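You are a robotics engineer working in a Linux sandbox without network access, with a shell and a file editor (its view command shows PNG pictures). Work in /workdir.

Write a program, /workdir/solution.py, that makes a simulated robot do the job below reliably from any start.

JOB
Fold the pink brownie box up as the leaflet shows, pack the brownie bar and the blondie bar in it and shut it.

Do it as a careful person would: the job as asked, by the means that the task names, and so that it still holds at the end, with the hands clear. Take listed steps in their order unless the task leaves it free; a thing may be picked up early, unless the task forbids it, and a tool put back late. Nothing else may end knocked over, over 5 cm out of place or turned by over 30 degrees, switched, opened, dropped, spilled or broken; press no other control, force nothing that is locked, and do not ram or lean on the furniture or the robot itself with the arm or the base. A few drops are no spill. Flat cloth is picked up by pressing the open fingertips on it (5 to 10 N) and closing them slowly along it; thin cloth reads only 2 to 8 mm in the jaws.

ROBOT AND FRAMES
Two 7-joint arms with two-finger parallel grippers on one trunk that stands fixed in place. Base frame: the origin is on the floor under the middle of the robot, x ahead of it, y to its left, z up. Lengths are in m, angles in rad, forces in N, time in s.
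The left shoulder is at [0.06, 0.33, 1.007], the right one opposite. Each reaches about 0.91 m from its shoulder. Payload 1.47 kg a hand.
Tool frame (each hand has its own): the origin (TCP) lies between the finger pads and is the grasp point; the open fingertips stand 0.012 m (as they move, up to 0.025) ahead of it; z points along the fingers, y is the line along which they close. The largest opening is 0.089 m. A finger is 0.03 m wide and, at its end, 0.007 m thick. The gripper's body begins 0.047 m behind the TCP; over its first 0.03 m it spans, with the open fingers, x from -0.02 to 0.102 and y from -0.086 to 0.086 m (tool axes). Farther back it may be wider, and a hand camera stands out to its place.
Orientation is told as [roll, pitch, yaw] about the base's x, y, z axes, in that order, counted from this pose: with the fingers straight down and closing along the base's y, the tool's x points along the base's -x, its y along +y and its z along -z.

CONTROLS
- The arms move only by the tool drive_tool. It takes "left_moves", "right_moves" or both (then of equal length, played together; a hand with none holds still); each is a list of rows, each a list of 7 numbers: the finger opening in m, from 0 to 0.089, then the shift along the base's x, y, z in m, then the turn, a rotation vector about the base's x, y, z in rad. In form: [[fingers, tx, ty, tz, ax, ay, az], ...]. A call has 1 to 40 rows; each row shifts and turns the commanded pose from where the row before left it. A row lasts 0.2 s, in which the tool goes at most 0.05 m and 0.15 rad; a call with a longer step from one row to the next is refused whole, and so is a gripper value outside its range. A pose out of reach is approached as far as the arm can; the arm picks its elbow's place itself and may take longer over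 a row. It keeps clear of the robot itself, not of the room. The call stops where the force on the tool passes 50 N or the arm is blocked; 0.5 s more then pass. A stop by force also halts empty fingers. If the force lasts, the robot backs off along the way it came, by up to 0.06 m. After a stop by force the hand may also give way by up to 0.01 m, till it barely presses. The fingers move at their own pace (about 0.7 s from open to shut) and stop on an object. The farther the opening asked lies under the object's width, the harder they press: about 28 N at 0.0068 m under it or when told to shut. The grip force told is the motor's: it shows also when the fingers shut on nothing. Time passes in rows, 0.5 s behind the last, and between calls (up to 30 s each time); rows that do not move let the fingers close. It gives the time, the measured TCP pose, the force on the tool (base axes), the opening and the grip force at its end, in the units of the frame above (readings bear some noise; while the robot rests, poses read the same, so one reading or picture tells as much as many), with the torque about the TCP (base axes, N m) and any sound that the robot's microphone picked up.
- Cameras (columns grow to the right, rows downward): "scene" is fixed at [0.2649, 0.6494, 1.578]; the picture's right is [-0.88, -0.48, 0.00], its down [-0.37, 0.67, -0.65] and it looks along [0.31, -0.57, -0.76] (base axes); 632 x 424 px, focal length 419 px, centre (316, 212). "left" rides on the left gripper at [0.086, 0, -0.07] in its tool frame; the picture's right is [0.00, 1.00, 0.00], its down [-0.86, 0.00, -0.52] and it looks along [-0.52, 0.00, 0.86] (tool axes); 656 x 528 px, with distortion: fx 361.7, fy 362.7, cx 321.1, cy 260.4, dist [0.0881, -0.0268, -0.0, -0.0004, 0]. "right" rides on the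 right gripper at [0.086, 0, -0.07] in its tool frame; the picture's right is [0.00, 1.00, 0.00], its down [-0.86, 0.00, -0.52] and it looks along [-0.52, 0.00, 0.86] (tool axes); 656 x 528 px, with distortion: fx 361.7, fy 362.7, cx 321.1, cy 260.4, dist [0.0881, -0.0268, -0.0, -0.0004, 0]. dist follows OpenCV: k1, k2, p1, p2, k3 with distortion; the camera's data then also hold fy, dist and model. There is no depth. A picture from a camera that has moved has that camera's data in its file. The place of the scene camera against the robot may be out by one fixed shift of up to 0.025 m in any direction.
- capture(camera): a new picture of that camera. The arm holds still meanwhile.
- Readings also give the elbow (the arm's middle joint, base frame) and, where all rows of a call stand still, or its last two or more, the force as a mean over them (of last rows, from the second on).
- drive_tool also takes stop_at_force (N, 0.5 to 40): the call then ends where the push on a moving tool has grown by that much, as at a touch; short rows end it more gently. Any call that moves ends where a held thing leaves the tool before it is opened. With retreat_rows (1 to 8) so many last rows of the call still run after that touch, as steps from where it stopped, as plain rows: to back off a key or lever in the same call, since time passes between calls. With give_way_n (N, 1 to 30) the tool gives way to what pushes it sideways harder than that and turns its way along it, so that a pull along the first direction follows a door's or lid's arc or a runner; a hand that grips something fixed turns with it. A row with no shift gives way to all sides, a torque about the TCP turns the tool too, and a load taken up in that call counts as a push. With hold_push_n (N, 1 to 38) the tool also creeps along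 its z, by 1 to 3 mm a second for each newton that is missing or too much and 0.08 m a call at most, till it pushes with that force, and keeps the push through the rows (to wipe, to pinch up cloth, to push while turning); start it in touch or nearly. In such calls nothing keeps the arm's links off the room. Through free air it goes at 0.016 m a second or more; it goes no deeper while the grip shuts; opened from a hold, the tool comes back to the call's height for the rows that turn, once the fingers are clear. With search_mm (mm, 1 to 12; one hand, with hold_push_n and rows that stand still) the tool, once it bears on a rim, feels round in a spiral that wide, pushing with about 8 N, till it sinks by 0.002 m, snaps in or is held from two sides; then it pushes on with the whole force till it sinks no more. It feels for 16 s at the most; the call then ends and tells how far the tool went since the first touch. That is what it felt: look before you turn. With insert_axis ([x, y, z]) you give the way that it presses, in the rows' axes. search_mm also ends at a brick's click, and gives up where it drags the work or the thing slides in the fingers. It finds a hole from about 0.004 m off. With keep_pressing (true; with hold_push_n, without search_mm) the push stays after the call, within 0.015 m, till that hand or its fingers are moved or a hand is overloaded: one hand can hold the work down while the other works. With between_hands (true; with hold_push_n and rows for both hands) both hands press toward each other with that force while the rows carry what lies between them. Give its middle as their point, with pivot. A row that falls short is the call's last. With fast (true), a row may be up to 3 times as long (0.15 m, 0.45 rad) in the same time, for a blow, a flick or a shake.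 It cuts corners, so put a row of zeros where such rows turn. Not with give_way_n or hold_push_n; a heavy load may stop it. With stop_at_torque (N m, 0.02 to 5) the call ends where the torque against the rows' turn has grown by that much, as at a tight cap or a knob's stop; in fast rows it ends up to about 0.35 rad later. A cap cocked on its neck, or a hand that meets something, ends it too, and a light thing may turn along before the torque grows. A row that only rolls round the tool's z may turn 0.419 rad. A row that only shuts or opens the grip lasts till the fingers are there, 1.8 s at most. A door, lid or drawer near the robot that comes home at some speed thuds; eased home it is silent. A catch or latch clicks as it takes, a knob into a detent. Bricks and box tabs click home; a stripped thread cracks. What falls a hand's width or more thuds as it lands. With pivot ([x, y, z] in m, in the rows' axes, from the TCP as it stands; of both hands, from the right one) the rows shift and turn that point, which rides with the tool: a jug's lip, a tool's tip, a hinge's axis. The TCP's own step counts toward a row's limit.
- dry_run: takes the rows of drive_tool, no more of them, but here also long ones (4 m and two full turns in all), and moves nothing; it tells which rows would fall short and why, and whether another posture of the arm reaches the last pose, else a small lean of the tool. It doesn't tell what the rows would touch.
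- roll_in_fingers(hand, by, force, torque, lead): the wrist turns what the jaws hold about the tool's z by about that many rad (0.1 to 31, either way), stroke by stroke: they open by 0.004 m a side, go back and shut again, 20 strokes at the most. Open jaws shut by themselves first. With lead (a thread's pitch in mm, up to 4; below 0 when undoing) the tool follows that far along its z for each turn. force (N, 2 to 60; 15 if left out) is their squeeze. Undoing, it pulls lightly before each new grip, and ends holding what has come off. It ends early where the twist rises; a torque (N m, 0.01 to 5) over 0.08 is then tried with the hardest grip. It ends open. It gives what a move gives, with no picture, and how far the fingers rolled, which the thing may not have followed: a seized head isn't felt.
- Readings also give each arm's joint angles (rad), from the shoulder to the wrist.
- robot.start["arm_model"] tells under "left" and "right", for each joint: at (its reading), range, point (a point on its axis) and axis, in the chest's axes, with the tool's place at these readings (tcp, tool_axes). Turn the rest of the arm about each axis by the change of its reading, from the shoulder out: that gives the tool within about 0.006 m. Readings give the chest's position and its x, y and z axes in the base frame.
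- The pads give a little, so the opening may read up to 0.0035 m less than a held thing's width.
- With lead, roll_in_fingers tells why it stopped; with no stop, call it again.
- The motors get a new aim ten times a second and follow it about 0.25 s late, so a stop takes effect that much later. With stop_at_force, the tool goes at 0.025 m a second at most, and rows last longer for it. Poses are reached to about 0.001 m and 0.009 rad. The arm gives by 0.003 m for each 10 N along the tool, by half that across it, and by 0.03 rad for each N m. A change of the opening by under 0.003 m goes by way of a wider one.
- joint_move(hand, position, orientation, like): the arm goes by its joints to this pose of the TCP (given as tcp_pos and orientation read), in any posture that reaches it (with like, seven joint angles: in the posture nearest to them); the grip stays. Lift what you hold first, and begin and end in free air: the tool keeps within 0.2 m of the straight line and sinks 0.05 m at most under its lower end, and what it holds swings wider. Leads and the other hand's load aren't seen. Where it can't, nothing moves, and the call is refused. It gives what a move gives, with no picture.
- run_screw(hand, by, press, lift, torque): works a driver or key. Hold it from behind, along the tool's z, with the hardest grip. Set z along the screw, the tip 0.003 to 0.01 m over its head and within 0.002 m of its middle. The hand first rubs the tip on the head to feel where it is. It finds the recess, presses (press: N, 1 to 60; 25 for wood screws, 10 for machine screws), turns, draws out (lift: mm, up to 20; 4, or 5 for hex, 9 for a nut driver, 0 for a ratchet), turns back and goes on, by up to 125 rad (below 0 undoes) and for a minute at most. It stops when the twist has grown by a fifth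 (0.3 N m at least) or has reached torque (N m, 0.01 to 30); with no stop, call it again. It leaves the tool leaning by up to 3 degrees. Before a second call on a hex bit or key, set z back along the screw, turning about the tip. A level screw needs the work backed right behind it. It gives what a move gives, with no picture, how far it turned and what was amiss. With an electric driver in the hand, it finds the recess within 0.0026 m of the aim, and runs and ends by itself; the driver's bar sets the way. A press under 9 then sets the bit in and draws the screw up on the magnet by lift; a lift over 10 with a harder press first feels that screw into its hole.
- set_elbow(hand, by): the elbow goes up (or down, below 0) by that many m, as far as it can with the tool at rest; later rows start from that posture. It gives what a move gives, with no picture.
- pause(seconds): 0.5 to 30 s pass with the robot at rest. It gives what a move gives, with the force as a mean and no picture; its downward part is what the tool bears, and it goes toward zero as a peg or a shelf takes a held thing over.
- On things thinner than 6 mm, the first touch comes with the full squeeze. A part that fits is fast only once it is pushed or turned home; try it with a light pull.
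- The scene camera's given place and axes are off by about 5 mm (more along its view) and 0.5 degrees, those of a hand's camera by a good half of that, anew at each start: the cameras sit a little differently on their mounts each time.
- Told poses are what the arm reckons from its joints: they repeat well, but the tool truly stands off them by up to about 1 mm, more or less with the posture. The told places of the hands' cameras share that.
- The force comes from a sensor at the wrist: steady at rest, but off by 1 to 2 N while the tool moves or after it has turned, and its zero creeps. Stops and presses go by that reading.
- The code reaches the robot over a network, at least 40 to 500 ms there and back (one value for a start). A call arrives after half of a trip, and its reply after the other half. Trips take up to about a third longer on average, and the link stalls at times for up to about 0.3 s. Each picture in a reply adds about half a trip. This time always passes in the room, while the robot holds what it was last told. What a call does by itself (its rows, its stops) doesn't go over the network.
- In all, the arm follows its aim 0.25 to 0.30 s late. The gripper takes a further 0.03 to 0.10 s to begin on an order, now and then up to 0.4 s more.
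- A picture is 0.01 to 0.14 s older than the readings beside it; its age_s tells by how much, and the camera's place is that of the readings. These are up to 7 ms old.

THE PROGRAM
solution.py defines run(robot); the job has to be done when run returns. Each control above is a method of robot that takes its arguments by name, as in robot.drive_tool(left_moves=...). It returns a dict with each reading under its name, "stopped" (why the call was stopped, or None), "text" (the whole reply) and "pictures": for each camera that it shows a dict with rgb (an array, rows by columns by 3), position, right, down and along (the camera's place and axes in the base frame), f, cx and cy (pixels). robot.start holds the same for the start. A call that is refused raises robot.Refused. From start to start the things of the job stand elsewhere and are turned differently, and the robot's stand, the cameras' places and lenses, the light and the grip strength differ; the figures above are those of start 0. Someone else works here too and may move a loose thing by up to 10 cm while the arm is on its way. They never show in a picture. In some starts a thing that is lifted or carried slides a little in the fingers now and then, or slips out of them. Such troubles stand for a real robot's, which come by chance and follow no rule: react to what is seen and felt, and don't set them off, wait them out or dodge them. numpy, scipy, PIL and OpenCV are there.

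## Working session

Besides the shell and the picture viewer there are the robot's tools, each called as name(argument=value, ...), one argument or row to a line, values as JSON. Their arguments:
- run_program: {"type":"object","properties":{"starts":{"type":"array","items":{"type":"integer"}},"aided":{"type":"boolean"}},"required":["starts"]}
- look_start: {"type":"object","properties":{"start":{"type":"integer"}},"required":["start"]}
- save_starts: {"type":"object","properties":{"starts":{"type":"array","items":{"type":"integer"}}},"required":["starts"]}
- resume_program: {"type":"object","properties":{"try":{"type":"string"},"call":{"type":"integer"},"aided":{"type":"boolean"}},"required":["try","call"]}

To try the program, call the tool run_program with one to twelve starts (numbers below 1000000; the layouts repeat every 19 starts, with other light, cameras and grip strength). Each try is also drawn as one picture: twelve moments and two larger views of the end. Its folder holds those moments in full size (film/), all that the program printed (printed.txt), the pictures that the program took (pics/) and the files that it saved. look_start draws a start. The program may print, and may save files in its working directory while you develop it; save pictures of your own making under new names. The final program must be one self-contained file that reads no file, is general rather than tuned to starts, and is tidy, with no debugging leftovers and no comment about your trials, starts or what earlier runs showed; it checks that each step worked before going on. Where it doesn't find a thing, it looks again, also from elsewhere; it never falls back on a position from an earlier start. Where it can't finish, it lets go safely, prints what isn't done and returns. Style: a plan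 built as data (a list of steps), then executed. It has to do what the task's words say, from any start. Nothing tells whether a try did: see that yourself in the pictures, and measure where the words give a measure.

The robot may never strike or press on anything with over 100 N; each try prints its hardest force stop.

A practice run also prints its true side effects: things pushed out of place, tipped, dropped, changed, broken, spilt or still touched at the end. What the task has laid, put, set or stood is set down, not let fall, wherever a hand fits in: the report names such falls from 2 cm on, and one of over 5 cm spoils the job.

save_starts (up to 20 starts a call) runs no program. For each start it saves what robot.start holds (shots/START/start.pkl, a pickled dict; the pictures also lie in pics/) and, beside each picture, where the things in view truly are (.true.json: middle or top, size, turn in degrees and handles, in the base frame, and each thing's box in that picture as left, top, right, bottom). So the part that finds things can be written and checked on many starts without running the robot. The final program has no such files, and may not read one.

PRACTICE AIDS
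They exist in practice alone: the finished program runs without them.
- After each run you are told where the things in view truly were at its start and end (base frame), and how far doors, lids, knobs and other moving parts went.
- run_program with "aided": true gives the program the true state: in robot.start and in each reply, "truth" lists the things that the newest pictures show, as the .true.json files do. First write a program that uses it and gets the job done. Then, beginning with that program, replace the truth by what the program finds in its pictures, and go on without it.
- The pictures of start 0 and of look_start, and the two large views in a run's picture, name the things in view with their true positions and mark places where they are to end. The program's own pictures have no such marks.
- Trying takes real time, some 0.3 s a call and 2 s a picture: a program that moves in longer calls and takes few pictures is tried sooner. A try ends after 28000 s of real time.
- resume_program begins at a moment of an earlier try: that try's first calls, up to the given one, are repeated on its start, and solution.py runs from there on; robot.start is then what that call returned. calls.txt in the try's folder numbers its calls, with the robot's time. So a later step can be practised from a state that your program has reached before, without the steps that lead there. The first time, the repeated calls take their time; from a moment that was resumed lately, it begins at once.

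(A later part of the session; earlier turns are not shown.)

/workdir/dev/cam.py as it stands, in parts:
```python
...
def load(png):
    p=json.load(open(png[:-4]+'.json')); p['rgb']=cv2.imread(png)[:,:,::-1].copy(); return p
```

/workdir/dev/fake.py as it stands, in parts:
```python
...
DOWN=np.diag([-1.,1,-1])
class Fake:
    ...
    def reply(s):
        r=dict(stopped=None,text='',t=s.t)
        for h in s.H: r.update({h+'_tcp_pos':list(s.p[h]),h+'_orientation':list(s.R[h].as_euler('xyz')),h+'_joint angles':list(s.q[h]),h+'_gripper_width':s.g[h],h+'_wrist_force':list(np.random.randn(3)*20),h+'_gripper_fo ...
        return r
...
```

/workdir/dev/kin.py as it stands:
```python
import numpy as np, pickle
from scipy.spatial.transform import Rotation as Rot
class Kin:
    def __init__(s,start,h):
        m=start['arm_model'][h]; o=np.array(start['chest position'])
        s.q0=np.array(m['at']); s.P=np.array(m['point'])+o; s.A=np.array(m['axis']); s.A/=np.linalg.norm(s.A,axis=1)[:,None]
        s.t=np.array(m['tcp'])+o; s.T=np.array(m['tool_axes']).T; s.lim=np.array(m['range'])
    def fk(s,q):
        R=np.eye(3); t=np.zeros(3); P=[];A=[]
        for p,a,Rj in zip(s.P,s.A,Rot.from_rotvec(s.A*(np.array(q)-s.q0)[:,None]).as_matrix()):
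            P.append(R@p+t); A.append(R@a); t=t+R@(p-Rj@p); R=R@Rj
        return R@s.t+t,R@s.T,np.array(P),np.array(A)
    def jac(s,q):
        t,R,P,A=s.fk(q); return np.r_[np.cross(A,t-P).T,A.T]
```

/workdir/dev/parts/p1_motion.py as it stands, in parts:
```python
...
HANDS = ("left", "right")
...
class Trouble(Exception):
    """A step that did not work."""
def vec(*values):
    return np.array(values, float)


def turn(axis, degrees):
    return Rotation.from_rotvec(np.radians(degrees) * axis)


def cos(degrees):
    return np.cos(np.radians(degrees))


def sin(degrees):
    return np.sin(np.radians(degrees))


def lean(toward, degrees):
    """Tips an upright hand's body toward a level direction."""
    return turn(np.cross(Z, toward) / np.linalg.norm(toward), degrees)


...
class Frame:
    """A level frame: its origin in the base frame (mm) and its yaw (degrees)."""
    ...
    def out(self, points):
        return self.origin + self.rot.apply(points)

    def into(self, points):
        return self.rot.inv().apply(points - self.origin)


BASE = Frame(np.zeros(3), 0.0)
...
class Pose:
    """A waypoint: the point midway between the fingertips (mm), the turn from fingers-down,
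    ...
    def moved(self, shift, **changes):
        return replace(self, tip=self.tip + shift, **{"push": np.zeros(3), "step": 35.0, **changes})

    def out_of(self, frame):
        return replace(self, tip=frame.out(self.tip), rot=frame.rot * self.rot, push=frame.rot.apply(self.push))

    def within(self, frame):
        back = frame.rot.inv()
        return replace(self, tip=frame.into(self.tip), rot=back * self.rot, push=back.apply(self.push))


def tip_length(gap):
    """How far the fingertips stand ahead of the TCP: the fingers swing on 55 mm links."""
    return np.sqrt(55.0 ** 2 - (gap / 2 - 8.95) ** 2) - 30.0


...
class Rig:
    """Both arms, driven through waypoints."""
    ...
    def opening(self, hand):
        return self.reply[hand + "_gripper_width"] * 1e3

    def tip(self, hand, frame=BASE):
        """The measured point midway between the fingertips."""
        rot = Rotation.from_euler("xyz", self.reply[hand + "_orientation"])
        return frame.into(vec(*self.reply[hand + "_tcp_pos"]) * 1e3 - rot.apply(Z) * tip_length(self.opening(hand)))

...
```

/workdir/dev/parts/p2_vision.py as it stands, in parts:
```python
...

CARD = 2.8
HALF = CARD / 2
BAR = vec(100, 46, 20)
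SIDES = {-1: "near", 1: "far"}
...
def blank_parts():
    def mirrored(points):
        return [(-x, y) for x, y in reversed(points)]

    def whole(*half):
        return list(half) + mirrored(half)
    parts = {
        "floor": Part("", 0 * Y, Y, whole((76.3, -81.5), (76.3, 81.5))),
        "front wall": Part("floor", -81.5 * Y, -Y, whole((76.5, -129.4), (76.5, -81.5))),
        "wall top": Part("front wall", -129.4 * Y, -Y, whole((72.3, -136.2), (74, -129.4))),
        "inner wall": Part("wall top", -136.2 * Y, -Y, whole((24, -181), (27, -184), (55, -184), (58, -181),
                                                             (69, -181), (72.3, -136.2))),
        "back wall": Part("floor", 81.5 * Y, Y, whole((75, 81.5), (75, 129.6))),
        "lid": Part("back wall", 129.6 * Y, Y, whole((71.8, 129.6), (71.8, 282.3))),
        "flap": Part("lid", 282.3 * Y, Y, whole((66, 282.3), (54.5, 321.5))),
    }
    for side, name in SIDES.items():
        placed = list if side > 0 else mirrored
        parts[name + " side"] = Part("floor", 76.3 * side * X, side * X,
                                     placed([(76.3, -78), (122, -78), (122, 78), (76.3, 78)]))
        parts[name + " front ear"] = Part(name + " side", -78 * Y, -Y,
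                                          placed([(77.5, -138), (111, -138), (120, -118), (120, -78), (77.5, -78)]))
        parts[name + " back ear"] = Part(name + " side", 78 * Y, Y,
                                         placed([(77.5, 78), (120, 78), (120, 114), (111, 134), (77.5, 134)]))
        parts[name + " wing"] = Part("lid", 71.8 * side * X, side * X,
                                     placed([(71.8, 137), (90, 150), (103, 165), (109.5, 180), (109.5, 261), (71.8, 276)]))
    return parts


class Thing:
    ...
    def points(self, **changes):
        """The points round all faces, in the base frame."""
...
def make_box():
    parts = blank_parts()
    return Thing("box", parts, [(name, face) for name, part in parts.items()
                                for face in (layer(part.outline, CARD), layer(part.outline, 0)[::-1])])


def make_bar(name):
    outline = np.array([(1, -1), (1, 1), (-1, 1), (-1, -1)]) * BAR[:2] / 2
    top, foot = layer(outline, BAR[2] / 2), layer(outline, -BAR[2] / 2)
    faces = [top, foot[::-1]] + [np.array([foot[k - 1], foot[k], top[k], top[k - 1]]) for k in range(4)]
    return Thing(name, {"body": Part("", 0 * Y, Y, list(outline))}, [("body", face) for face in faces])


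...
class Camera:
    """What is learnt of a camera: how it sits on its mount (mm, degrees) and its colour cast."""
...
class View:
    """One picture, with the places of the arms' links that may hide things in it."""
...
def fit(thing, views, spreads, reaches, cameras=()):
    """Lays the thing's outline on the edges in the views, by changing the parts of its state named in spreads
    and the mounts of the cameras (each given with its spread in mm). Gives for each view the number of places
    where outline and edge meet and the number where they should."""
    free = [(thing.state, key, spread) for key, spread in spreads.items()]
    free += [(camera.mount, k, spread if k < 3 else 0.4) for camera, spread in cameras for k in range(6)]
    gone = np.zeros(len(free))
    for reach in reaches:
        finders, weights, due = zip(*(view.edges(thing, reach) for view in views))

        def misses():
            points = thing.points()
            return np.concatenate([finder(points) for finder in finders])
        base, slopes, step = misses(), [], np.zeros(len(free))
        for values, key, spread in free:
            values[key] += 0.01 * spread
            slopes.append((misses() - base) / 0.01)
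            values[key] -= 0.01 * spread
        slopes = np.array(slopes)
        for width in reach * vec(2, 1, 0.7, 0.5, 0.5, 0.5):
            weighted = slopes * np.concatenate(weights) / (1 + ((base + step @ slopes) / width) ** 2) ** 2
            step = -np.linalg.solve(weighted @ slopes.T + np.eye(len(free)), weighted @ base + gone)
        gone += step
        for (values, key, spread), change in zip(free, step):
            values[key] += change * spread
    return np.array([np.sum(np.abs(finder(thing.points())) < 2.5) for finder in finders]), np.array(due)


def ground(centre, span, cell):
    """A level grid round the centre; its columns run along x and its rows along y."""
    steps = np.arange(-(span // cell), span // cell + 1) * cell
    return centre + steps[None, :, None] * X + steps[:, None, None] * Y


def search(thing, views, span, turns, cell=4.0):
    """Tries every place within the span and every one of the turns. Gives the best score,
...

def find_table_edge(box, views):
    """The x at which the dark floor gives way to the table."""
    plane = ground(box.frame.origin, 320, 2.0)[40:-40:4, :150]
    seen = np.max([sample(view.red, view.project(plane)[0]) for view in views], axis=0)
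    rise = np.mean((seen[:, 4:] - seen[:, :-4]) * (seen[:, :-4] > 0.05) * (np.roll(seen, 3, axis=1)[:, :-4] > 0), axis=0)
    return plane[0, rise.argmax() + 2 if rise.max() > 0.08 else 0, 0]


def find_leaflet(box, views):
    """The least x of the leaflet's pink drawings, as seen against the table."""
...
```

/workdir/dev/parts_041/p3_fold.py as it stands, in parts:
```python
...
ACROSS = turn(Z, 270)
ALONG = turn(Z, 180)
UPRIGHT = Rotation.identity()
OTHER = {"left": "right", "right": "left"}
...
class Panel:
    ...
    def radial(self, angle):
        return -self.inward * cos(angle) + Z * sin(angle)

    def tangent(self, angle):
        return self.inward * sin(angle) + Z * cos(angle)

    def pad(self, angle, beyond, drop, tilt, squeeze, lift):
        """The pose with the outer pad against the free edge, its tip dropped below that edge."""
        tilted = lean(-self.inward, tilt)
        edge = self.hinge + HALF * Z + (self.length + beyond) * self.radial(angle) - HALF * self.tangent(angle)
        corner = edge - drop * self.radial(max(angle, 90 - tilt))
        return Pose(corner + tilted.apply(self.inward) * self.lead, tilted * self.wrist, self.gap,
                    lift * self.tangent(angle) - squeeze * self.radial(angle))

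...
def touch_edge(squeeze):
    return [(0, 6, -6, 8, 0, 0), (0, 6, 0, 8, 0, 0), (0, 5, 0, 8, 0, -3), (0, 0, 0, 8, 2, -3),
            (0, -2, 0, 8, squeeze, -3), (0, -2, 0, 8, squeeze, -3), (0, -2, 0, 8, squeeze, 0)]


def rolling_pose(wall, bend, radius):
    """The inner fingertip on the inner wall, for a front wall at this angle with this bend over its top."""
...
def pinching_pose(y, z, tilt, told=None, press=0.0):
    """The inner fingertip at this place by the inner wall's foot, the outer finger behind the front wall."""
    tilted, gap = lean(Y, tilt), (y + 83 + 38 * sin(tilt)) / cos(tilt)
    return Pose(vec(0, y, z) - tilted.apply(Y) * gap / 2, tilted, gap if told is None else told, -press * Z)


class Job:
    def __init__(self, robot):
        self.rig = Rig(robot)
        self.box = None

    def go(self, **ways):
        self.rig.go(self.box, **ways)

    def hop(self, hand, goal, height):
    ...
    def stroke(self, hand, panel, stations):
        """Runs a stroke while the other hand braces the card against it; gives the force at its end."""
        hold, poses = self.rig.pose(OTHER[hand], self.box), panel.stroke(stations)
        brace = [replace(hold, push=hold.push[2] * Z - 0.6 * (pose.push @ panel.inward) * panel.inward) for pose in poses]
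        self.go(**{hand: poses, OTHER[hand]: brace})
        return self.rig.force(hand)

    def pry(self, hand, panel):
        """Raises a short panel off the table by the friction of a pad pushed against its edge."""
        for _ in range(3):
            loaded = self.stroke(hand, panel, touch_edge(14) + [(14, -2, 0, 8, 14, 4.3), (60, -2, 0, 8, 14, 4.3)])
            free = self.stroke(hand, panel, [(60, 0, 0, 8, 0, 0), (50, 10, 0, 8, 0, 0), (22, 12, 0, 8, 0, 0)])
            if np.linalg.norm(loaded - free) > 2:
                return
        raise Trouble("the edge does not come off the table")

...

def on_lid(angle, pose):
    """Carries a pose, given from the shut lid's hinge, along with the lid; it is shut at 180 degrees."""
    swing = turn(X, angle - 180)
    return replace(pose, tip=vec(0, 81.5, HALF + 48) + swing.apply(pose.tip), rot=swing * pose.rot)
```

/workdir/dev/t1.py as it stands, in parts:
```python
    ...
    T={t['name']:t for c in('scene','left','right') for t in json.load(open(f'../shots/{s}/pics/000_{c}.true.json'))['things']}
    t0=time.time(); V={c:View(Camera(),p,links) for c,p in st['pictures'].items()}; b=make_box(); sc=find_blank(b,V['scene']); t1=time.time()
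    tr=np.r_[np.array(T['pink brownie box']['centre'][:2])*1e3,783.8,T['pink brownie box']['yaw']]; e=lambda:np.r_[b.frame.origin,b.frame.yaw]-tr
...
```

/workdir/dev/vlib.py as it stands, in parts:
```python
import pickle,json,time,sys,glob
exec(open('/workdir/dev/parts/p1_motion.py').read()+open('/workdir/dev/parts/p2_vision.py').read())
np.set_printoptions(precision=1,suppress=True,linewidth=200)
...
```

```bash
cd /workdir/dev; python3 - <<'E'
s=open('parts/p3_fold.py').read()
head=s[:s.index('class Job:')].replace('CARD = 2.8\nHALF = CARD / 2\n','')
head+='''def on_lid(angle, pose):
    """Carries a pose, given from the shut lid's hinge, along with the lid; it is shut at 180 degrees."""
    swing = turn(X, angle - 180)
    return replace(pose, tip=vec(0, 81.5, HALF + 48) + swing.apply(pose.tip), rot=swing * pose.rot)


def cupping_pose(angle, x, force=0, pitch=30):
    """The open left hand with one fingertip on the lid's outside and the other against the far wing."""
    rot = turn(Y, 16) * turn(X, pitch)
    return on_lid(angle, Pose(vec(x, -120, -19.5) + rot.apply([-38, 15, 0]), rot * ACROSS, 76, -force * X, 20))


def poking_pose(angle, x, force=0):
    """The shut right hand against the near wing."""
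    rot = turn(Y, -16) * turn(X, 45)
    return on_lid(angle, Pose(vec(-x, -110, -19.5) - rot.apply(15 * X), rot, 0, force * X, 20))


def resting_pose(x, y, rot):
    """The shut fingertips on card that lies flat."""
    return Pose(vec(x, y, CARD - 0.5 + np.abs(rot.inv().apply(Z)) @ vec(15, 4, 0)), rot, 0.0)


def pressing(spot, force):
    return [spot.moved(8 * Z), spot.moved(Z, step=4), replace(spot, push=-force * Z)]


def apart(first, second):
    """How far the box's rim travels between two of its frames (mm)."""
    return np.linalg.norm(first.origin - second.origin) + 3 * abs(first.yaw - second.yaw)


def carried(pose, start, goal):
    """The way of a pose that is fixed to the box while the box slides from one frame to the other."""
    return [pose.out_of(Frame(start.origin + part * (goal.origin - start.origin), start.yaw + part * (goal.yaw - start.yaw)))
            for part in np.linspace(0, 1, int(apart(start, goal) / 14) + 2)[1:]]
'''
open('parts/p3_fold.py','w').write(head)
E
cat > parts/p4_job.py <<'E'


# ---------------------------------------------------------------- the job

READY = {"left": (vec(410, 200, 0), (0.65, -0.3, -0.25, 2.05, -0.1, 1.4, -2.7)),
         "right": (vec(410, -200, 0), (0.2, 0.0, 0.2, 2.0, 0.0, 1.2, -2.6))}
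PARKED = {"left": Pose(vec(0, 170, 190), ACROSS, 60), "right": Pose(vec(-20, -130, 170), turn(Z, -20), 60)}
EASIEST_PLACE = vec(485, 130)
UPRIGHT_REACH = 690.0


class Job:
    """The skills, and what is known of the things."""

    def __init__(self, robot):
        self.rig = Rig(robot)
        self.cameras = {name: Camera() for name in ("scene", *HANDS)}
        self.box = make_box()
        self.bars = {name: make_bar(name) for name in ("brownie", "blondie")}
        self.table_edge = self.leaflet = self.place = None
        self.locked = False

    # ---- moving

    def go(self, **ways):
        self.rig.go(self.box.frame, **ways)

    def pose(self, hand):
        return self.rig.pose(hand, self.box.frame)

    def over(self, hand, goal, height):
        """Waypoints up to the height and across to above the goal."""
        here = self.pose(hand)
        return [here.moved(0 * Z), here.moved(Z * max(0, height - here.tip[2])), goal.moved(Z * max(0, height - goal.tip[2]))]

    def hop(self, hand, goal, height):
        return self.over(hand, goal, height) + [goal]

    def park(self):
        self.go(**{hand: self.over(hand, pose, 150) for hand, pose in PARKED.items()})

    def hold(self, hand, spot, force, height=70):
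        """Presses the card down at the spot."""
        here = self.pose(hand)
        if not here.push.any() or np.linalg.norm(here.tip - spot.tip) > 6:
            self.go(**{hand: self.over(hand, spot, height)})
            self.look()
            self.go(**{hand: pressing(spot, force)})

    # ---- looking

    def views(self, *names):
        links = np.vstack([arm.links() for arm in self.rig.arms.values()])
        return [View(self.cameras[name], self.rig.robot.capture(camera=name)["pictures"][name], links)
                for name in names or self.cameras]

    def look(self, expected=None):
        """Finds the box anew, and the angles of the parts that are expected to have turned."""
        box, views, before = self.box, self.views(), self.box.frame
        track(box, views, expected or {})
        if apart(before, box.frame) > 15:
            raise Trouble("the box has moved")

    def survey(self):
        """Finds the blank, the table, the leaflet and the bars, and learns how the cameras sit."""
        rig, box = self.rig, self.box
        self.glance()
        middle = box.frame.out(vec(0, 60, 200)) - 45 * X
        middle[0] = max(middle[0], 410)
        aside = Pose(vec(min(middle[0], 560), middle[1] - 310, middle[2]), turn(Z, -20), 88.9)
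        around = []
        for yaw in (0, 90, 180, 270):
            rig.go(BASE, left=[Pose(middle, turn(Z, yaw), 88.9)], right=[aside])
            around += self.views("left")
        others = self.views("right", "scene")
        box.state.update(search(box, around[-1:], 120, range(-30, 31, 3))[1])
        calibrate(box, around, {"x": 30, "y": 30, "z": 30, "yaw": 5})
        self.touch_table()
        calibrate(box, around, {"x": 10, "y": 10, "yaw": 2})
        for view in others:
            calibrate(box, [view], {})
        self.table_edge = find_table_edge(box, around[1:])
        self.leaflet = find_leaflet(box, around + others)
        for bar in self.bars.values():
            bar.state.update(zip("xyz", box.frame.origin + vec(0, -250, 16)))
            if not find_bar(bar, around + others, 320):
                raise Trouble(f"the {bar.name} is not to be seen")

    def glance(self):
        """Brings the arms into their working posture and finds the blank roughly."""
        height = max(self.rig.pose(hand).tip[2] for hand in HANDS)
        for width in (1.0, 1.7):
            for hand, (point, posture) in READY.items():
                self.rig.swing(hand, Pose(point * (1, width, 1) + height * Z, UPRIGHT, 88.9), posture)
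            self.cameras = {name: Camera() for name in self.cameras}
            if any(find_blank(self.box, *self.views(name)) > 0.55 for name in self.cameras):
                return
        raise Trouble("the blank is not to be seen")

    def touch_table(self):
        """Takes the table's height from a fingertip that presses on the blank."""
        spot = resting_pose(0, 40, ACROSS)
        self.go(left=[spot.moved(25 * Z)])
        unloaded = self.rig.force("left")[2]
        for depth in range(4, 20, 3):
            self.go(left=[spot.moved(-depth * Z, step=6)])
            force = self.rig.force("left")[2] - unloaded
            if force > 5:
                self.box.state["z"] = self.rig.tip("left")[2] - CARD + PAD_GIVE * force
                self.go(left=[spot.moved(25 * Z)])
                return
        raise Trouble("the table is not where it was seen")

    # ---- placing the box

    def choose_place(self, yaw, least_y, front, overhang):
        """A frame for the box that both hands reach: on the table, short of the leaflet and with the front
        clear of the bars' slab. The near edge, this far out, lies well on or well off the table."""
        gaps = np.concatenate([(-33, -23, -15), np.arange(25, 300, 5)])
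        choices = self.table_edge + overhang + gaps
        x = choices[np.abs(choices - min(EASIEST_PLACE[0], self.leaflet - 215)).argmin()]
        slab = np.vstack([bar.frame.out(ground(0 * Z, 70, 10)[2:-2].reshape(-1, 3)) for bar in self.bars.values()])
        for y in np.arange(least_y, 320, 5):
            place = Frame(vec(x, y, self.box.state["z"]), yaw)
            across, along, _ = place.into(slab).T
            if np.all(along < np.interp(np.abs(across), *front)):
                break
        return place

    def place_blank(self):
        self.place = self.choose_place(-8, 90, ((85, 135, 150), (-205, -160, 300)), 118)
        self.bring()

    def place_tray(self):
        self.place = self.choose_place(0, 50 - max(0, self.table_edge - 400), ((95, 150, 170), (-105, -60, 300)), 125)
        self.bring()

    def bring(self):
        """Slides the box to its place."""
        for _ in range(5):
            if apart(self.box.frame, self.place) < 14:
                return
            if self.locked:
                self.pull()
            else:
                self.drag()
            self.box.state.update(zip("xyz", self.place.origin), yaw=self.place.yaw)
            self.go(**{hand: [self.pose(hand).moved(0 * Z), self.pose(hand).moved(Z * max(0, 110 - self.pose(hand).tip[2]))] for hand in HANDS})
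            track(self.box, self.views(), {})
        raise Trouble("the box does not slide into place")

    def drag(self):
        """Slides the blank under the pressing fingertips of both hands."""
        frame, flat = self.box.frame, self.box.state["near side"] < 10
        inboard = np.clip(self.table_edge + 35 - frame.out(155 * Y)[0], 0, 50)
        spots = {"right": resting_pose(0, -105 if flat else -30, lean(-Y, 15) * turn(Z, -20 - max(0, frame.yaw))),
                 "left": resting_pose(inboard, 155, ACROSS)}
        spots["right"] = resting_pose(0, -105 if flat else -30, turn(Z, -20 - max(0, frame.yaw)) * lean(-Y, 15))
        self.go(**{hand: self.over(hand, spot, 30 if flat else 100) for hand, spot in spots.items()})
        self.look()
        self.go(**{hand: pressing(spot, 15) for hand, spot in spots.items()})
        self.rig.go(BASE, **{hand: carried(self.pose(hand), self.box.frame, self.place) for hand in HANDS})

    def pull(self):
        """Slides the tray by its front wall."""
        grip = Pose(vec(0, -78, 30), UPRIGHT, 30)
        self.go(left=self.over("left", PARKED["left"], 150), right=self.over("right", grip, 70))
        self.look()
        self.go(right=[grip, replace(grip, gap=6), replace(grip, gap=6)])
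        way = carried(self.pose("right"), self.box.frame, self.place)
        self.rig.go(BASE, right=way + way[-1:] * 2 + [replace(way[-1], gap=30)] * 2)

    # ---- folding

    def stroke(self, hand, panel, stations):
        """Runs a stroke while the other hand braces the card against it; gives the force at its end."""
        hold, poses = self.pose(OTHER[hand]), panel.stroke(stations)
        brace = [replace(hold, push=hold.push[2] * Z - 0.6 * (pose.push @ panel.inward) * panel.inward) for pose in poses]
        self.go(**{hand: poses, OTHER[hand]: brace})
        return self.rig.force(hand)

    def pry(self, part, panel):
        """Raises a short panel off the table by the friction of a pad pushed against its edge."""
        for squeeze in (14, 14, 18):
            if self.box.state[part] > 12:
                return
            self.go(left=[panel.pad(*touch_edge(0)[0])])
            loaded = self.stroke("left", panel, touch_edge(squeeze) + [(angle, -2, 0, 8, squeeze, 0.31 * squeeze) for angle in (14, 60)])
            free = self.stroke("left", panel, [(60, 0, 0, 8, 0, 0), (50, 10, 0, 8, 0, 0), (22, 12, 0, 8, 0, 0)])
            self.look({part: 24 if np.linalg.norm(loaded - free) > 2 else 0})
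        if self.box.state[part] <= 12:
            raise Trouble("its edge does not come off the table")

    def crease(self, panel, angle, seconds):
        """Bends a half-raised panel to the angle and holds it there; it springs about half of the way back."""
        stations = [(22, 10, 9, 8, 0, 0), (22, 0, 9, 8, 0, 0), (40, -1, 9, 8, 3, 3), (70, 0, 9, 8, 0, 4)]
        self.stroke("left", panel, stations + [(angle, 0, 9, 5, 0, 4)] * (1 + seconds * 5))
        self.go(left=[panel.pad(now, 0, 9, 5, 0, 0) for now in np.linspace(angle - 15, angle * 0.4, 6)]
                + [panel.pad(angle * 0.4, 0, 9, 5, 0, 0).moved(45 * Z)])

    def fold_side(self, side):
        panel = Panel(vec(76, 22, 0) * (side, 1, 1), -side * X, 46, ACROSS)
        self.go(left=self.over("left", panel.pad(*touch_edge(0)[0]), 70))
        self.hold("right", resting_pose(-35 * side, -22, lean(-Y, 30)), 28, 25)
        self.pry(SIDES[side] + " side", panel)
        self.crease(panel, 135, 6)

    def fold_ear(self, side, end):
        """Sweeps an ear of a raised side round and holds it bent back, so that it stays square."""
        hand, wrist = ("left", ALONG) if end > 0 else ("right", UPRIGHT)

        def at(angle, off=0.0):
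            along, normal = vec(-side * sin(angle), end * cos(angle), 0), vec(side * cos(angle), end * sin(angle), 0)
            stand_off = HALF + off + np.abs(normal) @ vec(15, 7, 0)
            return Pose(vec(80 * side, 78 * end, 16) + np.interp(angle, (0, 60), (45, 34)) * along + stand_off * normal,
                        lean(end * Y, 12) * wrist, 0.0)
        self.go(**{hand: self.over(hand, at(0, 14), 70)})
        if end > 0:
            self.hold("right", resting_pose(0, -35, lean(-Y, 25)), 15, 25)
        else:
            self.hold_tray()
        sweep = [at(angle) for angle in np.linspace(0, 163, 14)]
        self.go(**{hand: [at(0, 14)] * 2 + sweep + sweep[-1:] * 18})
        self.go(**{hand: [at(angle) for angle in (145, 120, 95, 70)] + [at(70).moved(55 * Z)]})

    def hold_tray(self):
        self.hold("left", resting_pose(0, 35, lean(Y, 15) * ACROSS), 25)

    def raise_front(self):
        panel = Panel(-81.5 * Y, Y, 99.5, UPRIGHT)
        self.go(right=self.over("right", panel.pad(*touch_edge(0)[0]), 90))
        self.hold_tray()
        self.go(right=[panel.pad(*touch_edge(0)[0])])
        self.stroke("right", panel, touch_edge(7) + [(6, -2, 0, 8, 7, 0.4), (17, -3, 0, 8, 7, 1), (2, -2, 0, 8, 7, 0), (2, 6, 0, 8, 0, 0)])
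        self.stroke("right", panel, touch_edge(5) + [(15, -3, 2, 25, 5, 1), (40, -3, 9, 25, 0, 2)])
        self.stroke("right", panel, [(45, -3, 9, 25, 0, 2), (55, -2, 9, 20, 0, 2), (75, -2, 9, 8, 0, 2)] + [(94, -2, 9, 8, 0, 2)] * 8)
        self.go(right=[panel.pad(now, 0, 9, 8, 0, 0) for now in np.linspace(80, 35, 4)] + [panel.pad(35, 0, 9, 8, 0, 0).moved(58 * Z)])

    def lock_front(self):
        """Rolls the inner wall over the ears and clicks its tabs home, while the left hand
        bears on the back ears, which keeps the sides upright."""
        ears = Pose(vec(0, 82, 52), ACROSS, 88.9, step=6)
        self.go(left=self.hop("left", ears.moved(12 * Z), 75))
        self.go(left=[ears, replace(ears, push=-6 * Z), Pose(vec(0, 82, 43), ACROSS, 77, -6 * Z, 5),
                      Pose(vec(0, 82, 36.5), ACROSS, 77, -11 * Z, 5)])
        self.look({"near side": 91, "far side": 91})
        self.rig.heard = ""
        self.go(right=self.hop("right", rolling_pose(30, 0, 52), 110) + [rolling_pose(wall, 0, 34) for wall in range(45, 91, 9)])
        for bends in (range(10, 91, 10), (100, 110), (120, 130), (140, 150)):
            self.go(right=[rolling_pose(90, bend, np.interp(bend, (0, 70, 180), (34, 41, 39))) for bend in bends])
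        for station in ((-49, 12, 4), (-52, 6, 8), (-56, 6, 8), (-60, 8, 8, 0), (-66, 9, 8, 0), (-72, 10, 6, 0), (-74, 10, 0, 0),
                        (-74, 7, 0, 0), (-74, 7, 0, 0, 10), (-74, 6, 6, 0, 12), (-74, 5, 10, 0, 12)):
            self.go(right=[pinching_pose(*station)])
        self.go(right=[Pose(vec(0, -78, 8), UPRIGHT, 24)])
        self.go(right=[Pose(vec(0, -78, 65), UPRIGHT, 24), Pose(vec(0, -76, 60), UPRIGHT, 0)])
        self.go(right=[Pose(vec(0, -76, 51), UPRIGHT, 0, -force * Z, 4) for force in (3, 8, 14, 22, 32, 32, 32)])
        self.go(right=[Pose(vec(0, -76, 80), UPRIGHT, 0)], left=[self.pose("left").moved(50 * Z)])
        self.locked = "click" in self.rig.heard
        if not self.locked:
            raise Trouble("the tabs did not click")

    def fold_wing(self, side):
        """Bends a wing only to upright: it has to stay springy, since its friction is what keeps the lid shut."""
        panel = Panel(vec(71.8 * side, 235, 0), -side * X, 37.9, ACROSS)
        self.make_way(panel)
        self.hold("right", resting_pose(35, 190, lean(-Y, 30)) if side < 0 else resting_pose(-10, 185, turn(Z, -25) * lean(-Y, 30)), 28, 75)
        self.pry(SIDES[side] + " wing", panel)
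        self.crease(panel, 92, 0)

    def make_way(self, panel):
        """Draws the right hand back over the tray and takes the left one to a panel of the lid."""
        self.go(right=self.over("right", Pose(vec(0, min(self.pose("right").tip[1], 130), 80), lean(-Y, 30), 0), 75))
        self.go(left=self.over("left", panel.pad(*touch_edge(0)[0]), 70))

    def fold_flap(self):
        panel = Panel(282.3 * Y, -Y, 39.2, ALONG)
        self.make_way(panel)
        self.hold("right", resting_pose(0, 190, lean(-Y, 30)), 28, 75)
        self.pry("flap", panel)
        panel = replace(panel, gap=0.0, lead=-6.5)
        self.go(left=self.hop("left", panel.pad(22, 10, 9, 8, 0, 0), 32))
        self.crease(panel, 150, 5)

    def raise_back(self):
        """Starts the back wall's crease by turning the lid at its near wing, then pushes the lid over."""
        lid = Panel(81.5 * Y, -Y, 201, ACROSS, 0.0, -15.0)

        def on_wing(angle, gap):
            point = lid.hinge + vec(-71.8 - 0.3 * gap, 0, HALF) + 115 * lid.radial(angle) + 14 * lid.tangent(angle)
            return Pose(point, lean(Y, 20 - angle) * ACROSS, gap)
        self.hold("right", resting_pose(0, 10, lean(-Y, 25)), 25, 75)
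        if self.box.state["back wall"] < 20:
            self.go(left=self.hop("left", on_wing(0, 48), 70))
            self.go(left=[on_wing(0, 48), on_wing(0, 0)])
            self.go(left=[on_wing(angle, 0) for angle in range(0, 55, 6)] + [on_wing(54, 0)] * 15)
            self.go(left=[on_wing(angle, 0) for angle in (46, 38, 30)] + [on_wing(30, 48)])
        self.go(left=self.hop("left", lid.pad(11, 15, 22, 25, 0, 0), 135))
        self.stroke("left", lid, [(11, 15, 22, 25, 0, 0), (11, 1, 22, 25, 0, 0), (55, 1, 25, 25, 0, 0), (80, 0, 25, 25, 0, 0)])
        self.stroke("left", lid, [(80, 0, 25, 25, 0, 0)] + [(104, 0, 25, 25, 0, 0)] * 20)
        self.go(left=[lid.pad(now, 3, 25, 25, 0, 0) for now in range(90, 15, -10)])

    # ---- packing and shutting

    def grip_on(self, bar):
        """The right hand's pose round a bar, in the bar's frame; for a far bar it leans toward the shoulder."""
        frame = bar.frame
        toward = (self.rig.arms["right"].points[1] * 1e3 - frame.origin) * (1, 1, 0)
        tilt = np.clip((np.linalg.norm(toward) - UPRIGHT_REACH) / 4.5, 0, 25)
        rot = lean(toward, tilt) * turn(Z, (frame.yaw + 195) % 180 - 195)
        return Pose(frame.origin - (4 - 0.3 * tilt) * Z, rot, 70).within(frame)

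    def see_bar(self, bar):
        if not find_bar(bar, self.views(), 320):
            raise Trouble(f"the {bar.name} is not to be seen")

    def pack(self, name):
        rig, bar = self.rig, self.bars[name]
        for _ in range(3):
            before = bar.frame
            self.go(right=self.over("right", self.grip_on(bar).out_of(bar.frame).within(self.box.frame), 80))
            self.see_bar(bar)
            if apart(before, bar.frame) < 30:
                break
        grip, frame = self.grip_on(bar), bar.frame
        rig.go(frame, right=[grip.moved(35 * Z), replace(grip, step=20)])
        grip = replace(grip, gap=38)
        rig.go(frame, right=[grip] * 2)
        if not 36 < rig.opening("right") < 50:
            raise Trouble("the bar is not in the fingers")
        other = next(self.box.frame.into(each.frame.origin) for each in self.bars.values() if each is not bar)
        side = -1 if np.abs(other).max() < 75 and other[0] > 0 else 1
        turned = np.degrees(grip.rot.as_euler("zyx")[0])
        bed = grip.out_of(Frame(vec(30 * side, 0, CARD + BAR[2] / 2), -90 + 180 * round(turned / 180)))
        rig.carrying = True
        start = self.pose("right").moved(28 * Z)
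        way = bed.tip - start.tip
        short = max(0, 1 - 145 / np.abs(start.tip[:2]).max())
        brink = replace(start, tip=start.tip + short * way * (1, 1, 0))
        self.go(right=[start, brink, bed.moved((brink.tip - bed.tip) * (1, 1, 0) + 57 * Z), bed.moved(57 * Z), bed.moved(10 * Z), replace(bed, step=4)])
        rig.carrying = False
        self.go(right=[replace(bed, gap=53)] * 2)
        self.go(right=[bed.moved(70 * Z, gap=53), Pose(vec(0, -40, 130), turn(Z, -20), 88.9)])
        bar.state.update(zip("xyz", self.box.frame.out(vec(30 * side, 0, CARD + BAR[2] / 2))), yaw=self.box.frame.yaw + 90)
        self.see_bar(bar)

    def shut_lid(self):
        """Brings the lid over with both wings squeezed in, tucks the flap behind the front wall and presses it home."""
        back = Panel(vec(64, 81.5, 0), -Y, 201, ACROSS, 76.0, -15.0)
        lid = replace(back, hinge=vec(64, 81.5, 48), length=153)
        slanted = lean(-Y, 25)
        self.hold("right", Pose(vec(0, -73, 52.5), slanted, 0), 20, 80)
        self.stroke("left", back, [(20, 5, 25, 25, 0, 0), (30, 1, 25, 25, 0, 0), (90, 0, 33, 25, 0, 0)])
        self.stroke("left", lid, [(90, 0, 33, 25, 0, 0), (122, 0, 33, 28, 0, 0)])
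        self.go(left=[cupping_pose(122, 100)],
                right=self.over("right", Pose(vec(-125, -75, 80), lean(-Y, 10), 0), 80) + [poking_pose(122, 120).moved(0 * Z), poking_pose(122, 100)])
        self.look({"back wall": 90, "lid": 31})
        squeeze = [(122, 90, 1), (122, 80, 4), (122, 73, 7), (122, 67.5, 11), (122, 67.5, 11)]
        lower = [(angle, 67.5, 11) for angle in range(126, 159, 4)]
        for stations in (squeeze, lower, [(158, 90)]):
            self.go(left=[cupping_pose(*station) for station in stations], right=[poking_pose(*station) for station in stations])
        self.look({"lid": 67, "near wing": 88, "far wing": 88})
        self.go(left=[cupping_pose(163, 90, 0, 5)], right=[Pose(vec(-110, -105, 70), UPRIGHT, 0), Pose(vec(0, -105, 57), slanted, 0)])
        self.go(right=[Pose(vec(0, -76, 56), slanted, 0, step=8)])
        self.go(left=[cupping_pose(170, 90, 0, 5)], right=[Pose(vec(0, -79, 56), slanted, 0, step=1)])
        self.go(right=[Pose(vec(0, -130, 80), slanted, 0)])
        for angle in (175, 180, 182):
            self.go(left=[cupping_pose(angle, 90, 0, 5)])
        self.park()


# ---------------------------------------------------------------- the plan

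@dataclass
class Step:
    """A skill with its arguments, and the angles at which it leaves the box's parts."""
    title: str
    skill: object
    arguments: tuple = ()
    leaves: dict = field(default_factory=dict)


PLAN = [
    Step("find the blank and the bars", Job.survey),
    Step("slide the blank to where both hands reach it", Job.place_blank),
    Step("fold the near side up", Job.fold_side, (-1,), {"near side": 78}),
    Step("fold the far side up", Job.fold_side, (1,), {"far side": 78}),
    Step("turn the far back ear in", Job.fold_ear, (1, 1), {"far back ear": 90}),
    Step("turn the near back ear in", Job.fold_ear, (-1, 1), {"near back ear": 90}),
    Step("turn the far front ear in", Job.fold_ear, (1, -1), {"far front ear": 90}),
    Step("turn the near front ear in", Job.fold_ear, (-1, -1), {"near front ear": 90}),
    Step("fold the front wall up", Job.raise_front, (), {"front wall": 44}),
    Step("roll the inner wall over and lock it", Job.lock_front, (), {"front wall": 90, "wall top": 90, "inner wall": 90}),
    Step("slide the tray to where both hands reach the lid", Job.place_tray),
    Step("fold the near wing up", Job.fold_wing, (-1,), {"near wing": 48}),
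    Step("fold the far wing up", Job.fold_wing, (1,), {"far wing": 48}),
    Step("fold the flap up", Job.fold_flap, (), {"flap": 92}),
    Step("fold the back wall up", Job.raise_back, (), {"back wall": 41, "lid": 6}),
    Step("pack the brownie bar", Job.pack, ("brownie",)),
    Step("pack the blondie bar", Job.pack, ("blondie",)),
    Step("shut the lid", Job.shut_lid, (), {"lid": 90}),
]
E
python3 - <<'E'
s=open('/workdir/dev/parts/p2_vision.py').read()
s=s.replace("spread if k < 3 else 0.4","spread if k < 3 else 0.7")
s=s.replace('''def find_table_edge''','''def calibrate(box, views, spreads):
    """Learns how a camera sits from its views of the flat blank; with spreads, the blank's place as well."""
    camera = views[0].camera
    if not spreads:
        seen = search(box, views, 70, [0])[1]
        camera.mount[:3] += views[0].axes @ (box.frame.origin - vec(*(seen[axis] for axis in "xyz")))
    met, due = fit(box, views, spreads, (25, 15, 8, 5, 3, 3), [(camera, 5 if spreads else 15)])
    if np.any(met < 0.7 * due) or met.sum() < 50:
        raise Trouble("the pictures of the blank do not agree")


def track(box, views, expected):
    """Updates the box's place and angles; the parts named are expected at the given new angles."""
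    box.state.update(expected)
    box.state.update(search(box, views, 120, range(-24, 25, 4))[1])
    spreads = {part: 8 if part in expected else 3 if box.state[part] > 10 else 0.5 for part in list(box.parts)[1:]}
    return fit(box, views, {"x": 3, "y": 3, "yaw": 1.5, **spreads}, (8, 5, 3, 3))


def find_bar(bar, views, span):
    """Seeks a bar within the span of where it was thought to be; tells whether it was found."""
    before = dict(bar.state)
    score, state = search(bar, views, span, range(-90, 90, 15))
    bar.state.update(state)
    met, due = fit(bar, views, {"x": 10, "y": 10, "yaw": 10}, (8, 5, 3))
    if score > 0.45 and met.sum() > max(25, 0.4 * due.sum()):
        return True
    bar.state = before
    return False


def find_table_edge''')
open('/workdir/dev/parts/p2_vision.py','w').write(s)
s=open('/workdir/dev/parts/p4_job.py').read()
s=s.replace("UPRIGHT_REACH = 690.0","UPRIGHT_REACH = 690.0\nPAD_GIVE = 0.05")
s=s.replace('''lean(-Y, 15) * turn(Z, -20 - max(0, frame.yaw))),
                 "left": resting_pose(inboard, 155, ACROSS)}
        spots["right"] = resting_pose(0, -105 if flat else -30, turn(Z, -20 - max(0, frame.yaw)) * lean(-Y, 15))
''','''turn(Z, -20 - max(0, frame.yaw)) * lean(-Y, 15)),
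                 "left": resting_pose(inboard, 155, ACROSS)}
''')
open('/workdir/dev/parts/p4_job.py','w').write(s)
E
cat > reach.py <<'E'
# whole plan on the kinematic stand-in: python3 reach.py "[layouts]" [c]
from fake import *
import glob,clear
exec(''.join(open(f).read() for f in sorted(glob.glob('parts/p[0-8]*.py'))))
np.set_printoptions(precision=2,suppress=True,linewidth=200)
L=pickle.load(open('layouts.pkl','rb'))
def seq(n,parked=False):
    global track,find_blank,calibrate,find_table_edge,find_leaflet,find_bar,search
    l=L[n]; f=Fake(n); job=Job(f); Job.views=lambda s,*a:[None]*max(1,len(a))
    def track(b,v,e,*a): b.state.update(e); return True
    def find_blank(b,v): b.state.update(zip(('x','y','z','yaw'),l['box'])); return 1
    calibrate=lambda *a:None; search=lambda *a:(1,{}); find_table_edge=lambda *a:l['edge']; find_leaflet=lambda *a:l['leaflet']
    def find_bar(b,*a):
        if f.tag.startswith('0'): b.state.update(l['bars'][b.name])
        return True
    Job.touch_table=lambda s:s.go(left=[resting_pose(0,40,ACROSS).moved(25*Z)])
    f.pl=[]
    for i,st in enumerate(PLAN):
        f.tag=f'{i}{st.skill.__name__[-5:]}'
        if parked and i: job.park()
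        st.skill(job,*st.arguments); job.box.state.update(st.leaves)
        if 'place' in st.skill.__name__: f.pl.append(job.place.origin[:2].round().tolist())
    return f
for n in eval(sys.argv[1]):
    f=seq(n,'p' in sys.argv[-1]); print(n,round(f.t),f.pl,end=' ')
    E={}
    for h in f.H:
        for t,r in f.rec:
            q=r[h]['q']; m=np.minimum(q-f.K[h].lim[:,0],f.K[h].lim[:,1]-q)
            for k,c,v in(('err',r[h]['err']>1.5,r[h]['err']),('str',q[3]<.7,-q[3]*100),('j%d'%(m.argmin()+1),m.min()<.04,-m.min()*100),('elb',r[h]['P'][3,2]<1000,-r[h]['P'][3,2])):
                if c: k=f'{t}:{h[0]}{k}'; E[k]=max(E.get(k,-9999),round(v))
    print(' '.join(f'{k}={abs(v)}' for k,v in E.items()))
    if 'c' in sys.argv[-1]:
        G={}; last=None
        for t,r in f.rec:
            P=[Pose(r[h]['t']+r[h]['R'][:,2]*tip_length(r[h]['g']),Rotation.from_matrix(r[h]['R']@DOWN),r[h]['g']) for h in f.H]; k=np.r_[P[0].tip,P[1].tip]
            if np.linalg.norm(P[0].tip-P[1].tip)>260 or last is not None and np.abs(k-last).max()<6: continue
            last=k; G[t]=min(G.get(t,999),clear.gap(*P)[0])
        print({k:v for k,v in G.items() if v<40})
E
sed -i "s/r=dict(stopped=None,text='',t=s.t)/r=dict(stopped=None,text='click, click',t=s.t)/" fake.py
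python3 - <<'E'
import pickle
L=pickle.load(open('/workdir/dev/layouts.pkl','rb'))
for n,e in enumerate([.40,.37,.34,.40,.33,.36,.38,.24,.37,.245,.45,.40,.22,.45,.42,.28,.29,.43,.40]): L[n]['edge']=e*1e3
L[17]['leaflet']=900
pickle.dump(L,open('/workdir/dev/layouts.pkl','wb'))
E
time python3 reach.py '[7]' c;  python3 reach.py '[7]' pc; (python3 reach.py 'range(10)' >a.txt &  python3 reach.py 'range(10,19)' > b.txt; wait); cat a.txt b.txt
```

```text
7 369 [[443.0, 105.0], [445.0, 50.0]] 8front:rj7=0 9front:rj7=0 11_wing:rj7=0 17t_lid:rj7=0
{'2_side': 22, '3_side': 24, '5d_ear': 39, '6d_ear': 20, '7d_ear': 20, '8front': 20, '9front': 18, '11_wing': 23, '12_wing': 11, '13_flap': 31, '14_back': 38, '17t_lid': 15}
7 433 [[443.0, 105.0], [445.0, 50.0]] 5d_ear:rj7=0 6d_ear:rj7=0 8front:rj7=0 12_wing:rj7=0 13_flap:rj7=0 14_back:rj7=0 15pack:rj7=1 17t_lid:rj7=0
{'2_side': 19, '3_side': 24, '5d_ear': 39, '6d_ear': 21, '7d_ear': 20, '8front': 21, '9front': 18, '11_wing': 23, '12_wing': 0, '13_flap': 0, '14_back': 11, '17t_lid': 14}
0 370 [[485.0, 125.0], [492.0, 50.0]] 11_wing:rj7=0 17t_lid:rj7=0
1 371 [[473.0, 130.0], [480.0, 50.0]] 11_wing:rj7=0 17t_lid:rj7=0
2 370 [[483.0, 90.0], [490.0, 50.0]] 8front:rj7=0 9front:rj7=0 11_wing:rj7=0 17t_lid:rj7=0
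3 372 [[485.0, 90.0], [492.0, 50.0]] 8front:rj7=0 9front:rj7=0 11_wing:rj7=0 17t_lid:rj7=0
4 372 [[483.0, 195.0], [485.0, 90.0]] 11_wing:rj7=0 17t_lid:rj7=1
5 373 [[503.0, 200.0], [470.0, 95.0]] 12_wing:lerr=32 11_wing:rj7=0 17t_lid:rj7=0
6 373 [[483.0, 120.0], [482.0, 50.0]] 8front:rj7=0 11_wing:rj7=0 17t_lid:rj7=0
7 369 [[443.0, 105.0], [445.0, 50.0]] 8front:rj7=0 9front:rj7=0 11_wing:rj7=0 17t_lid:rj7=0
8 370 [[473.0, 150.0], [480.0, 50.0]] 11_wing:rj7=0 17t_lid:rj7=0
9 372 [[463.0, 250.0], [465.0, 150.0]] 9front:lerr=2
10 372 [[535.0, 90.0], [542.0, 0.0]] 17t_lid:lstr=42 17t_lid:lerr=399 17t_lid:lelb=823 17t_lid:lj2=0 17t_lid:lj7=0 17t_lid:lj3=0 8front:rj7=0 9front:rj7=2 11_wing:rj7=0 17t_lid:rj7=0
11 373 [[485.0, 125.0], [492.0, 50.0]] 0urvey:lj7=0 11_wing:rj7=0 17t_lid:rj7=0
12 371 [[448.0, 90.0], [450.0, 50.0]] 2_side:rj7=3 3_side:rj7=0 4d_ear:rj7=0 8front:rj7=0 9front:rj7=0 11_wing:rj7=0 17t_lid:rj7=0
13 372 [[535.0, 90.0], [542.0, 0.0]] 17t_lid:lstr=42 17t_lid:lerr=403 17t_lid:lelb=823 17t_lid:lj2=0 17t_lid:lj7=0 17t_lid:lj3=0 8front:rj7=4 11_wing:rj7=0 17t_lid:rj7=0
14 373 [[505.0, 185.0], [512.0, 85.0]] 11_wing:rj7=0
15 372 [[463.0, 185.0], [465.0, 90.0]] 11_wing:rj7=4 17t_lid:rj7=0
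16 371 [[483.0, 120.0], [485.0, 50.0]] 11_wing:rj7=0 17t_lid:rj7=0 17t_lid:rj3=0 17t_lid:rerr=7
17 371 [[515.0, 120.0], [522.0, 65.0]] 11_wing:rj7=0 17t_lid:rj7=0
18 372 [[485.0, 175.0], [492.0, 70.0]] 11_wing:rj7=0 17t_lid:rj7=0
real	0m14.535s
user	0m14.173s
sys	0m0.126s
```

```bash
cd /workdir/dev; python3 - <<'E'
s=open('parts/p4_job.py').read()
s=s.replace("for yaw in (0, 90, 180, 270):","for yaw in (20, 110, 200, 290):")
s=s.replace("self.choose_place(0, 50 - max(0, self.table_edge - 400),","self.choose_place(0, 60,")
s=s.replace("self.choose_place(-8, 90,","self.choose_place(-8, 125,")
s=s.replace('''Pose(vec(0, min(self.pose("right").tip[1], 130), 80), lean(-Y, 30), 0), 75))''','''Pose(vec(0, np.clip(self.pose("right").tip[1], 0, 90), 80), lean(-Y, 20), 0), 75))''')
open('parts/p4_job.py','w').write(s)
s=open('reach.py').read()
s=s.replace("for n in eval(sys.argv[1]):","import os; exec(os.environ.get('X',''))\nfor n in eval(sys.argv[1]):")
s=s.replace("    if 'c' in sys.argv[-1]:","""    if 'q' in sys.argv[-1]:
        for h in f.H: Q=np.array([r[h]['q'] for t,r in f.rec]); print('  ',h[0],Q.min(0),Q.max(0),round(min(r[h]['P'][3,2] for t,r in f.rec)))
    if 'c' in sys.argv[-1]:""")
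open('reach.py','w').write(s)
E
for q in 0.2 0.7 1.1 1.5; do echo q1=$q; X="READY['right']=(READY['right'][0],($q,-.3,.4-$q*.9,2,0,1.3,-2.6))" python3 reach.py '[5,7,9,10]' q | grep -v "^   l"; done; python3 reach.py '[5,7,9,10]' q | grep "^   l"; python3 -c "
import pickle;print(pickle.load(open('/workdir/shots/0/start.pkl','rb'))['arm_model']['left']['range'])"
```

```text
q1=0.2
5 373 [[503.0, 200.0], [470.0, 95.0]] 17t_lid:rj7=0
   r [-0.19 -0.32 -0.05  1.25 -0.51  0.16 -3.05] [ 0.85  0.98  0.77  2.51  0.54  1.43 -0.67] 1129
7 370 [[443.0, 125.0], [445.0, 60.0]] 8front:rj7=0 17t_lid:rj7=0
   r [-2.27 -0.35  0.14  1.55 -0.41  0.04 -3.05] [ 0.86  0.84  2.89  2.7   0.8   1.35 -0.45] 1168
9 372 [[463.0, 250.0], [465.0, 150.0]] 
   r [-0.82 -0.33  0.15  0.94 -0.71  0.15 -2.71] [ 0.91  1.16  1.51  2.49  0.28  1.44 -0.46] 1080
10 373 [[535.0, 125.0], [542.0, 60.0]] 17t_lid:lstr=43 17t_lid:rj7=0
   r [-0.13 -0.29 -0.22  1.06 -0.45  0.22 -3.05] [ 0.8   1.06  0.6   2.41  0.54  1.42 -0.88] 1105
q1=0.7
5 373 [[503.0, 200.0], [470.0, 95.0]] 17t_lid:rj7=0
   r [ 0.27 -0.32 -0.5   1.25 -0.37  0.19 -3.05] [ 1.15  0.94  0.31  2.51  0.7   1.43 -0.85] 1137
7 370 [[443.0, 125.0], [445.0, 60.0]] 2_side:rj7=0 3_side:rj7=0 4d_ear:rj7=0 8front:rj7=0 14_back:rj7=0 15pack:rj7=1 17t_lid:rj7=0
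   r [-0.37 -0.32 -0.24  1.54 -0.56  0.09 -3.05] [ 1.07  0.8   1.09  2.7   0.94  1.35 -0.63] 1173
9 372 [[463.0, 250.0], [465.0, 150.0]] 
   r [ 0.06 -0.33 -0.22  0.94 -0.47  0.17 -2.92] [ 1.12  1.12  0.56  2.49  0.54  1.42 -0.66] 1087
10 373 [[535.0, 125.0], [542.0, 60.0]] 17t_lid:lstr=43 2_side:rj7=0 3_side:rj7=0 4d_ear:rj7=0 8front:rj7=0 9front:rj7=2 14_back:rj7=0 15pack:rj7=1 17t_lid:rj7=0
   r [-0.11 -0.29 -0.51  1.05 -0.44  0.26 -3.05] [ 1.12  1.05  0.56  2.4   0.86  1.42 -0.98] 1108
q1=1.1
5 373 [[503.0, 200.0], [470.0, 95.0]] 14_back:rj7=0 15pack:rj7=1 17t_lid:rj7=0
   r [ 0.31 -0.37 -0.65  1.25 -0.36  0.19 -3.05] [ 1.31  0.95  0.26  2.51  0.93  1.45 -0.9 ] 1135
7 370 [[443.0, 125.0], [445.0, 60.0]] 2_side:rj7=0 3_side:rj7=0 4d_ear:rj7=0 8front:rj7=0 14_back:rj7=0 15pack:rj7=1 17t_lid:rj7=0
   r [-0.37 -0.36 -0.55  1.54 -0.56  0.09 -3.05] [ 1.24  0.8   1.09  2.7   1.03  1.37 -0.63] 1173
9 372 [[463.0, 250.0], [465.0, 150.0]] 
   r [ 0.59 -0.38 -0.52  0.92 -0.28  0.19 -3.01] [ 1.31  1.13  0.14  2.49  0.79  1.43 -0.8 ] 1086
10 373 [[535.0, 125.0], [542.0, 60.0]] 17t_lid:lstr=43 2_side:rj7=0 3_side:rj7=0 4d_ear:rj7=0 8front:rj7=0 9front:rj7=2 14_back:rj7=0 15pack:rj7=1 17t_lid:rj7=0
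   r [-0.11 -0.34 -0.86  1.05 -0.44  0.26 -3.05] [ 1.46  1.05  0.56  2.4   0.96  1.44 -0.98] 1108
q1=1.5
5 373 [[503.0, 200.0], [470.0, 95.0]] 2_side:rj7=0 3_side:rj7=0 4d_ear:rj7=0 8front:rj7=0 14_back:rj7=0 15pack:rj7=1 17t_lid:rj7=0
   r [ 0.31 -0.46 -0.77  1.24 -0.36  0.19 -3.05] [ 1.47  0.97  0.26  2.51  1.12  1.48 -0.9 ] 1130
7 370 [[443.0, 125.0], [445.0, 60.0]] 2_side:rj7=0 3_side:rj7=0 4d_ear:rj7=0 8front:rj7=0 14_back:rj7=0 15pack:rj7=1 17t_lid:rj7=0
   r [-0.37 -0.45 -0.9   1.54 -0.56  0.09 -3.05] [ 1.63  0.8   1.09  2.7   1.15  1.4  -0.63] 1173
9 372 [[463.0, 250.0], [465.0, 150.0]] 14_back:rj7=0 15pack:rj7=1 17t_lid:rj7=0
   r [ 0.86 -0.46 -0.86  0.9  -0.3   0.2  -3.05] [ 1.62  1.15 -0.12  2.49  1.03  1.47 -0.91] 1081
10 373 [[535.0, 125.0], [542.0, 60.0]] 17t_lid:lstr=43 2_side:rj7=0 3_side:rj7=0 4d_ear:rj7=0 8front:rj7=0 9front:rj7=2 14_back:rj7=0 15pack:rj7=1 17t_lid:rj7=0
   r [-0.11 -0.44 -1.12  1.05 -0.44  0.26 -3.05] [ 1.67  1.05  0.56  2.4   1.09  1.47 -0.98] 1108
   l [-2.5  -0.95 -0.31  1.35 -0.5   0.37 -2.65] [0.63 0.68 2.97 2.84 1.13 1.69 2.43] 1178
   l [-1.09 -1.04 -0.24  1.39 -0.4   0.39 -2.6 ] [0.64 0.72 1.43 2.99 0.99 1.59 2.39] 1163
   l [-2.53 -0.65 -0.33  1.53 -0.85  0.41 -2.65] [0.62 0.79 2.8  2.97 0.55 1.57 2.39] 1208
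   l [-0.35 -0.3  -0.35  0.43 -0.58  0.38 -2.65] [0.65 1.06 0.45 2.69 0.55 1.95 2.44] 1104
[[-3.05433, 3.05433], [-2.02458, 2.05949], [-3.05433, 3.05433], [-0.05236, 3.15905], [-3.05433, 3.05433], [-1.65806, 3.10669], [-3.05433, 3.05433]]
```

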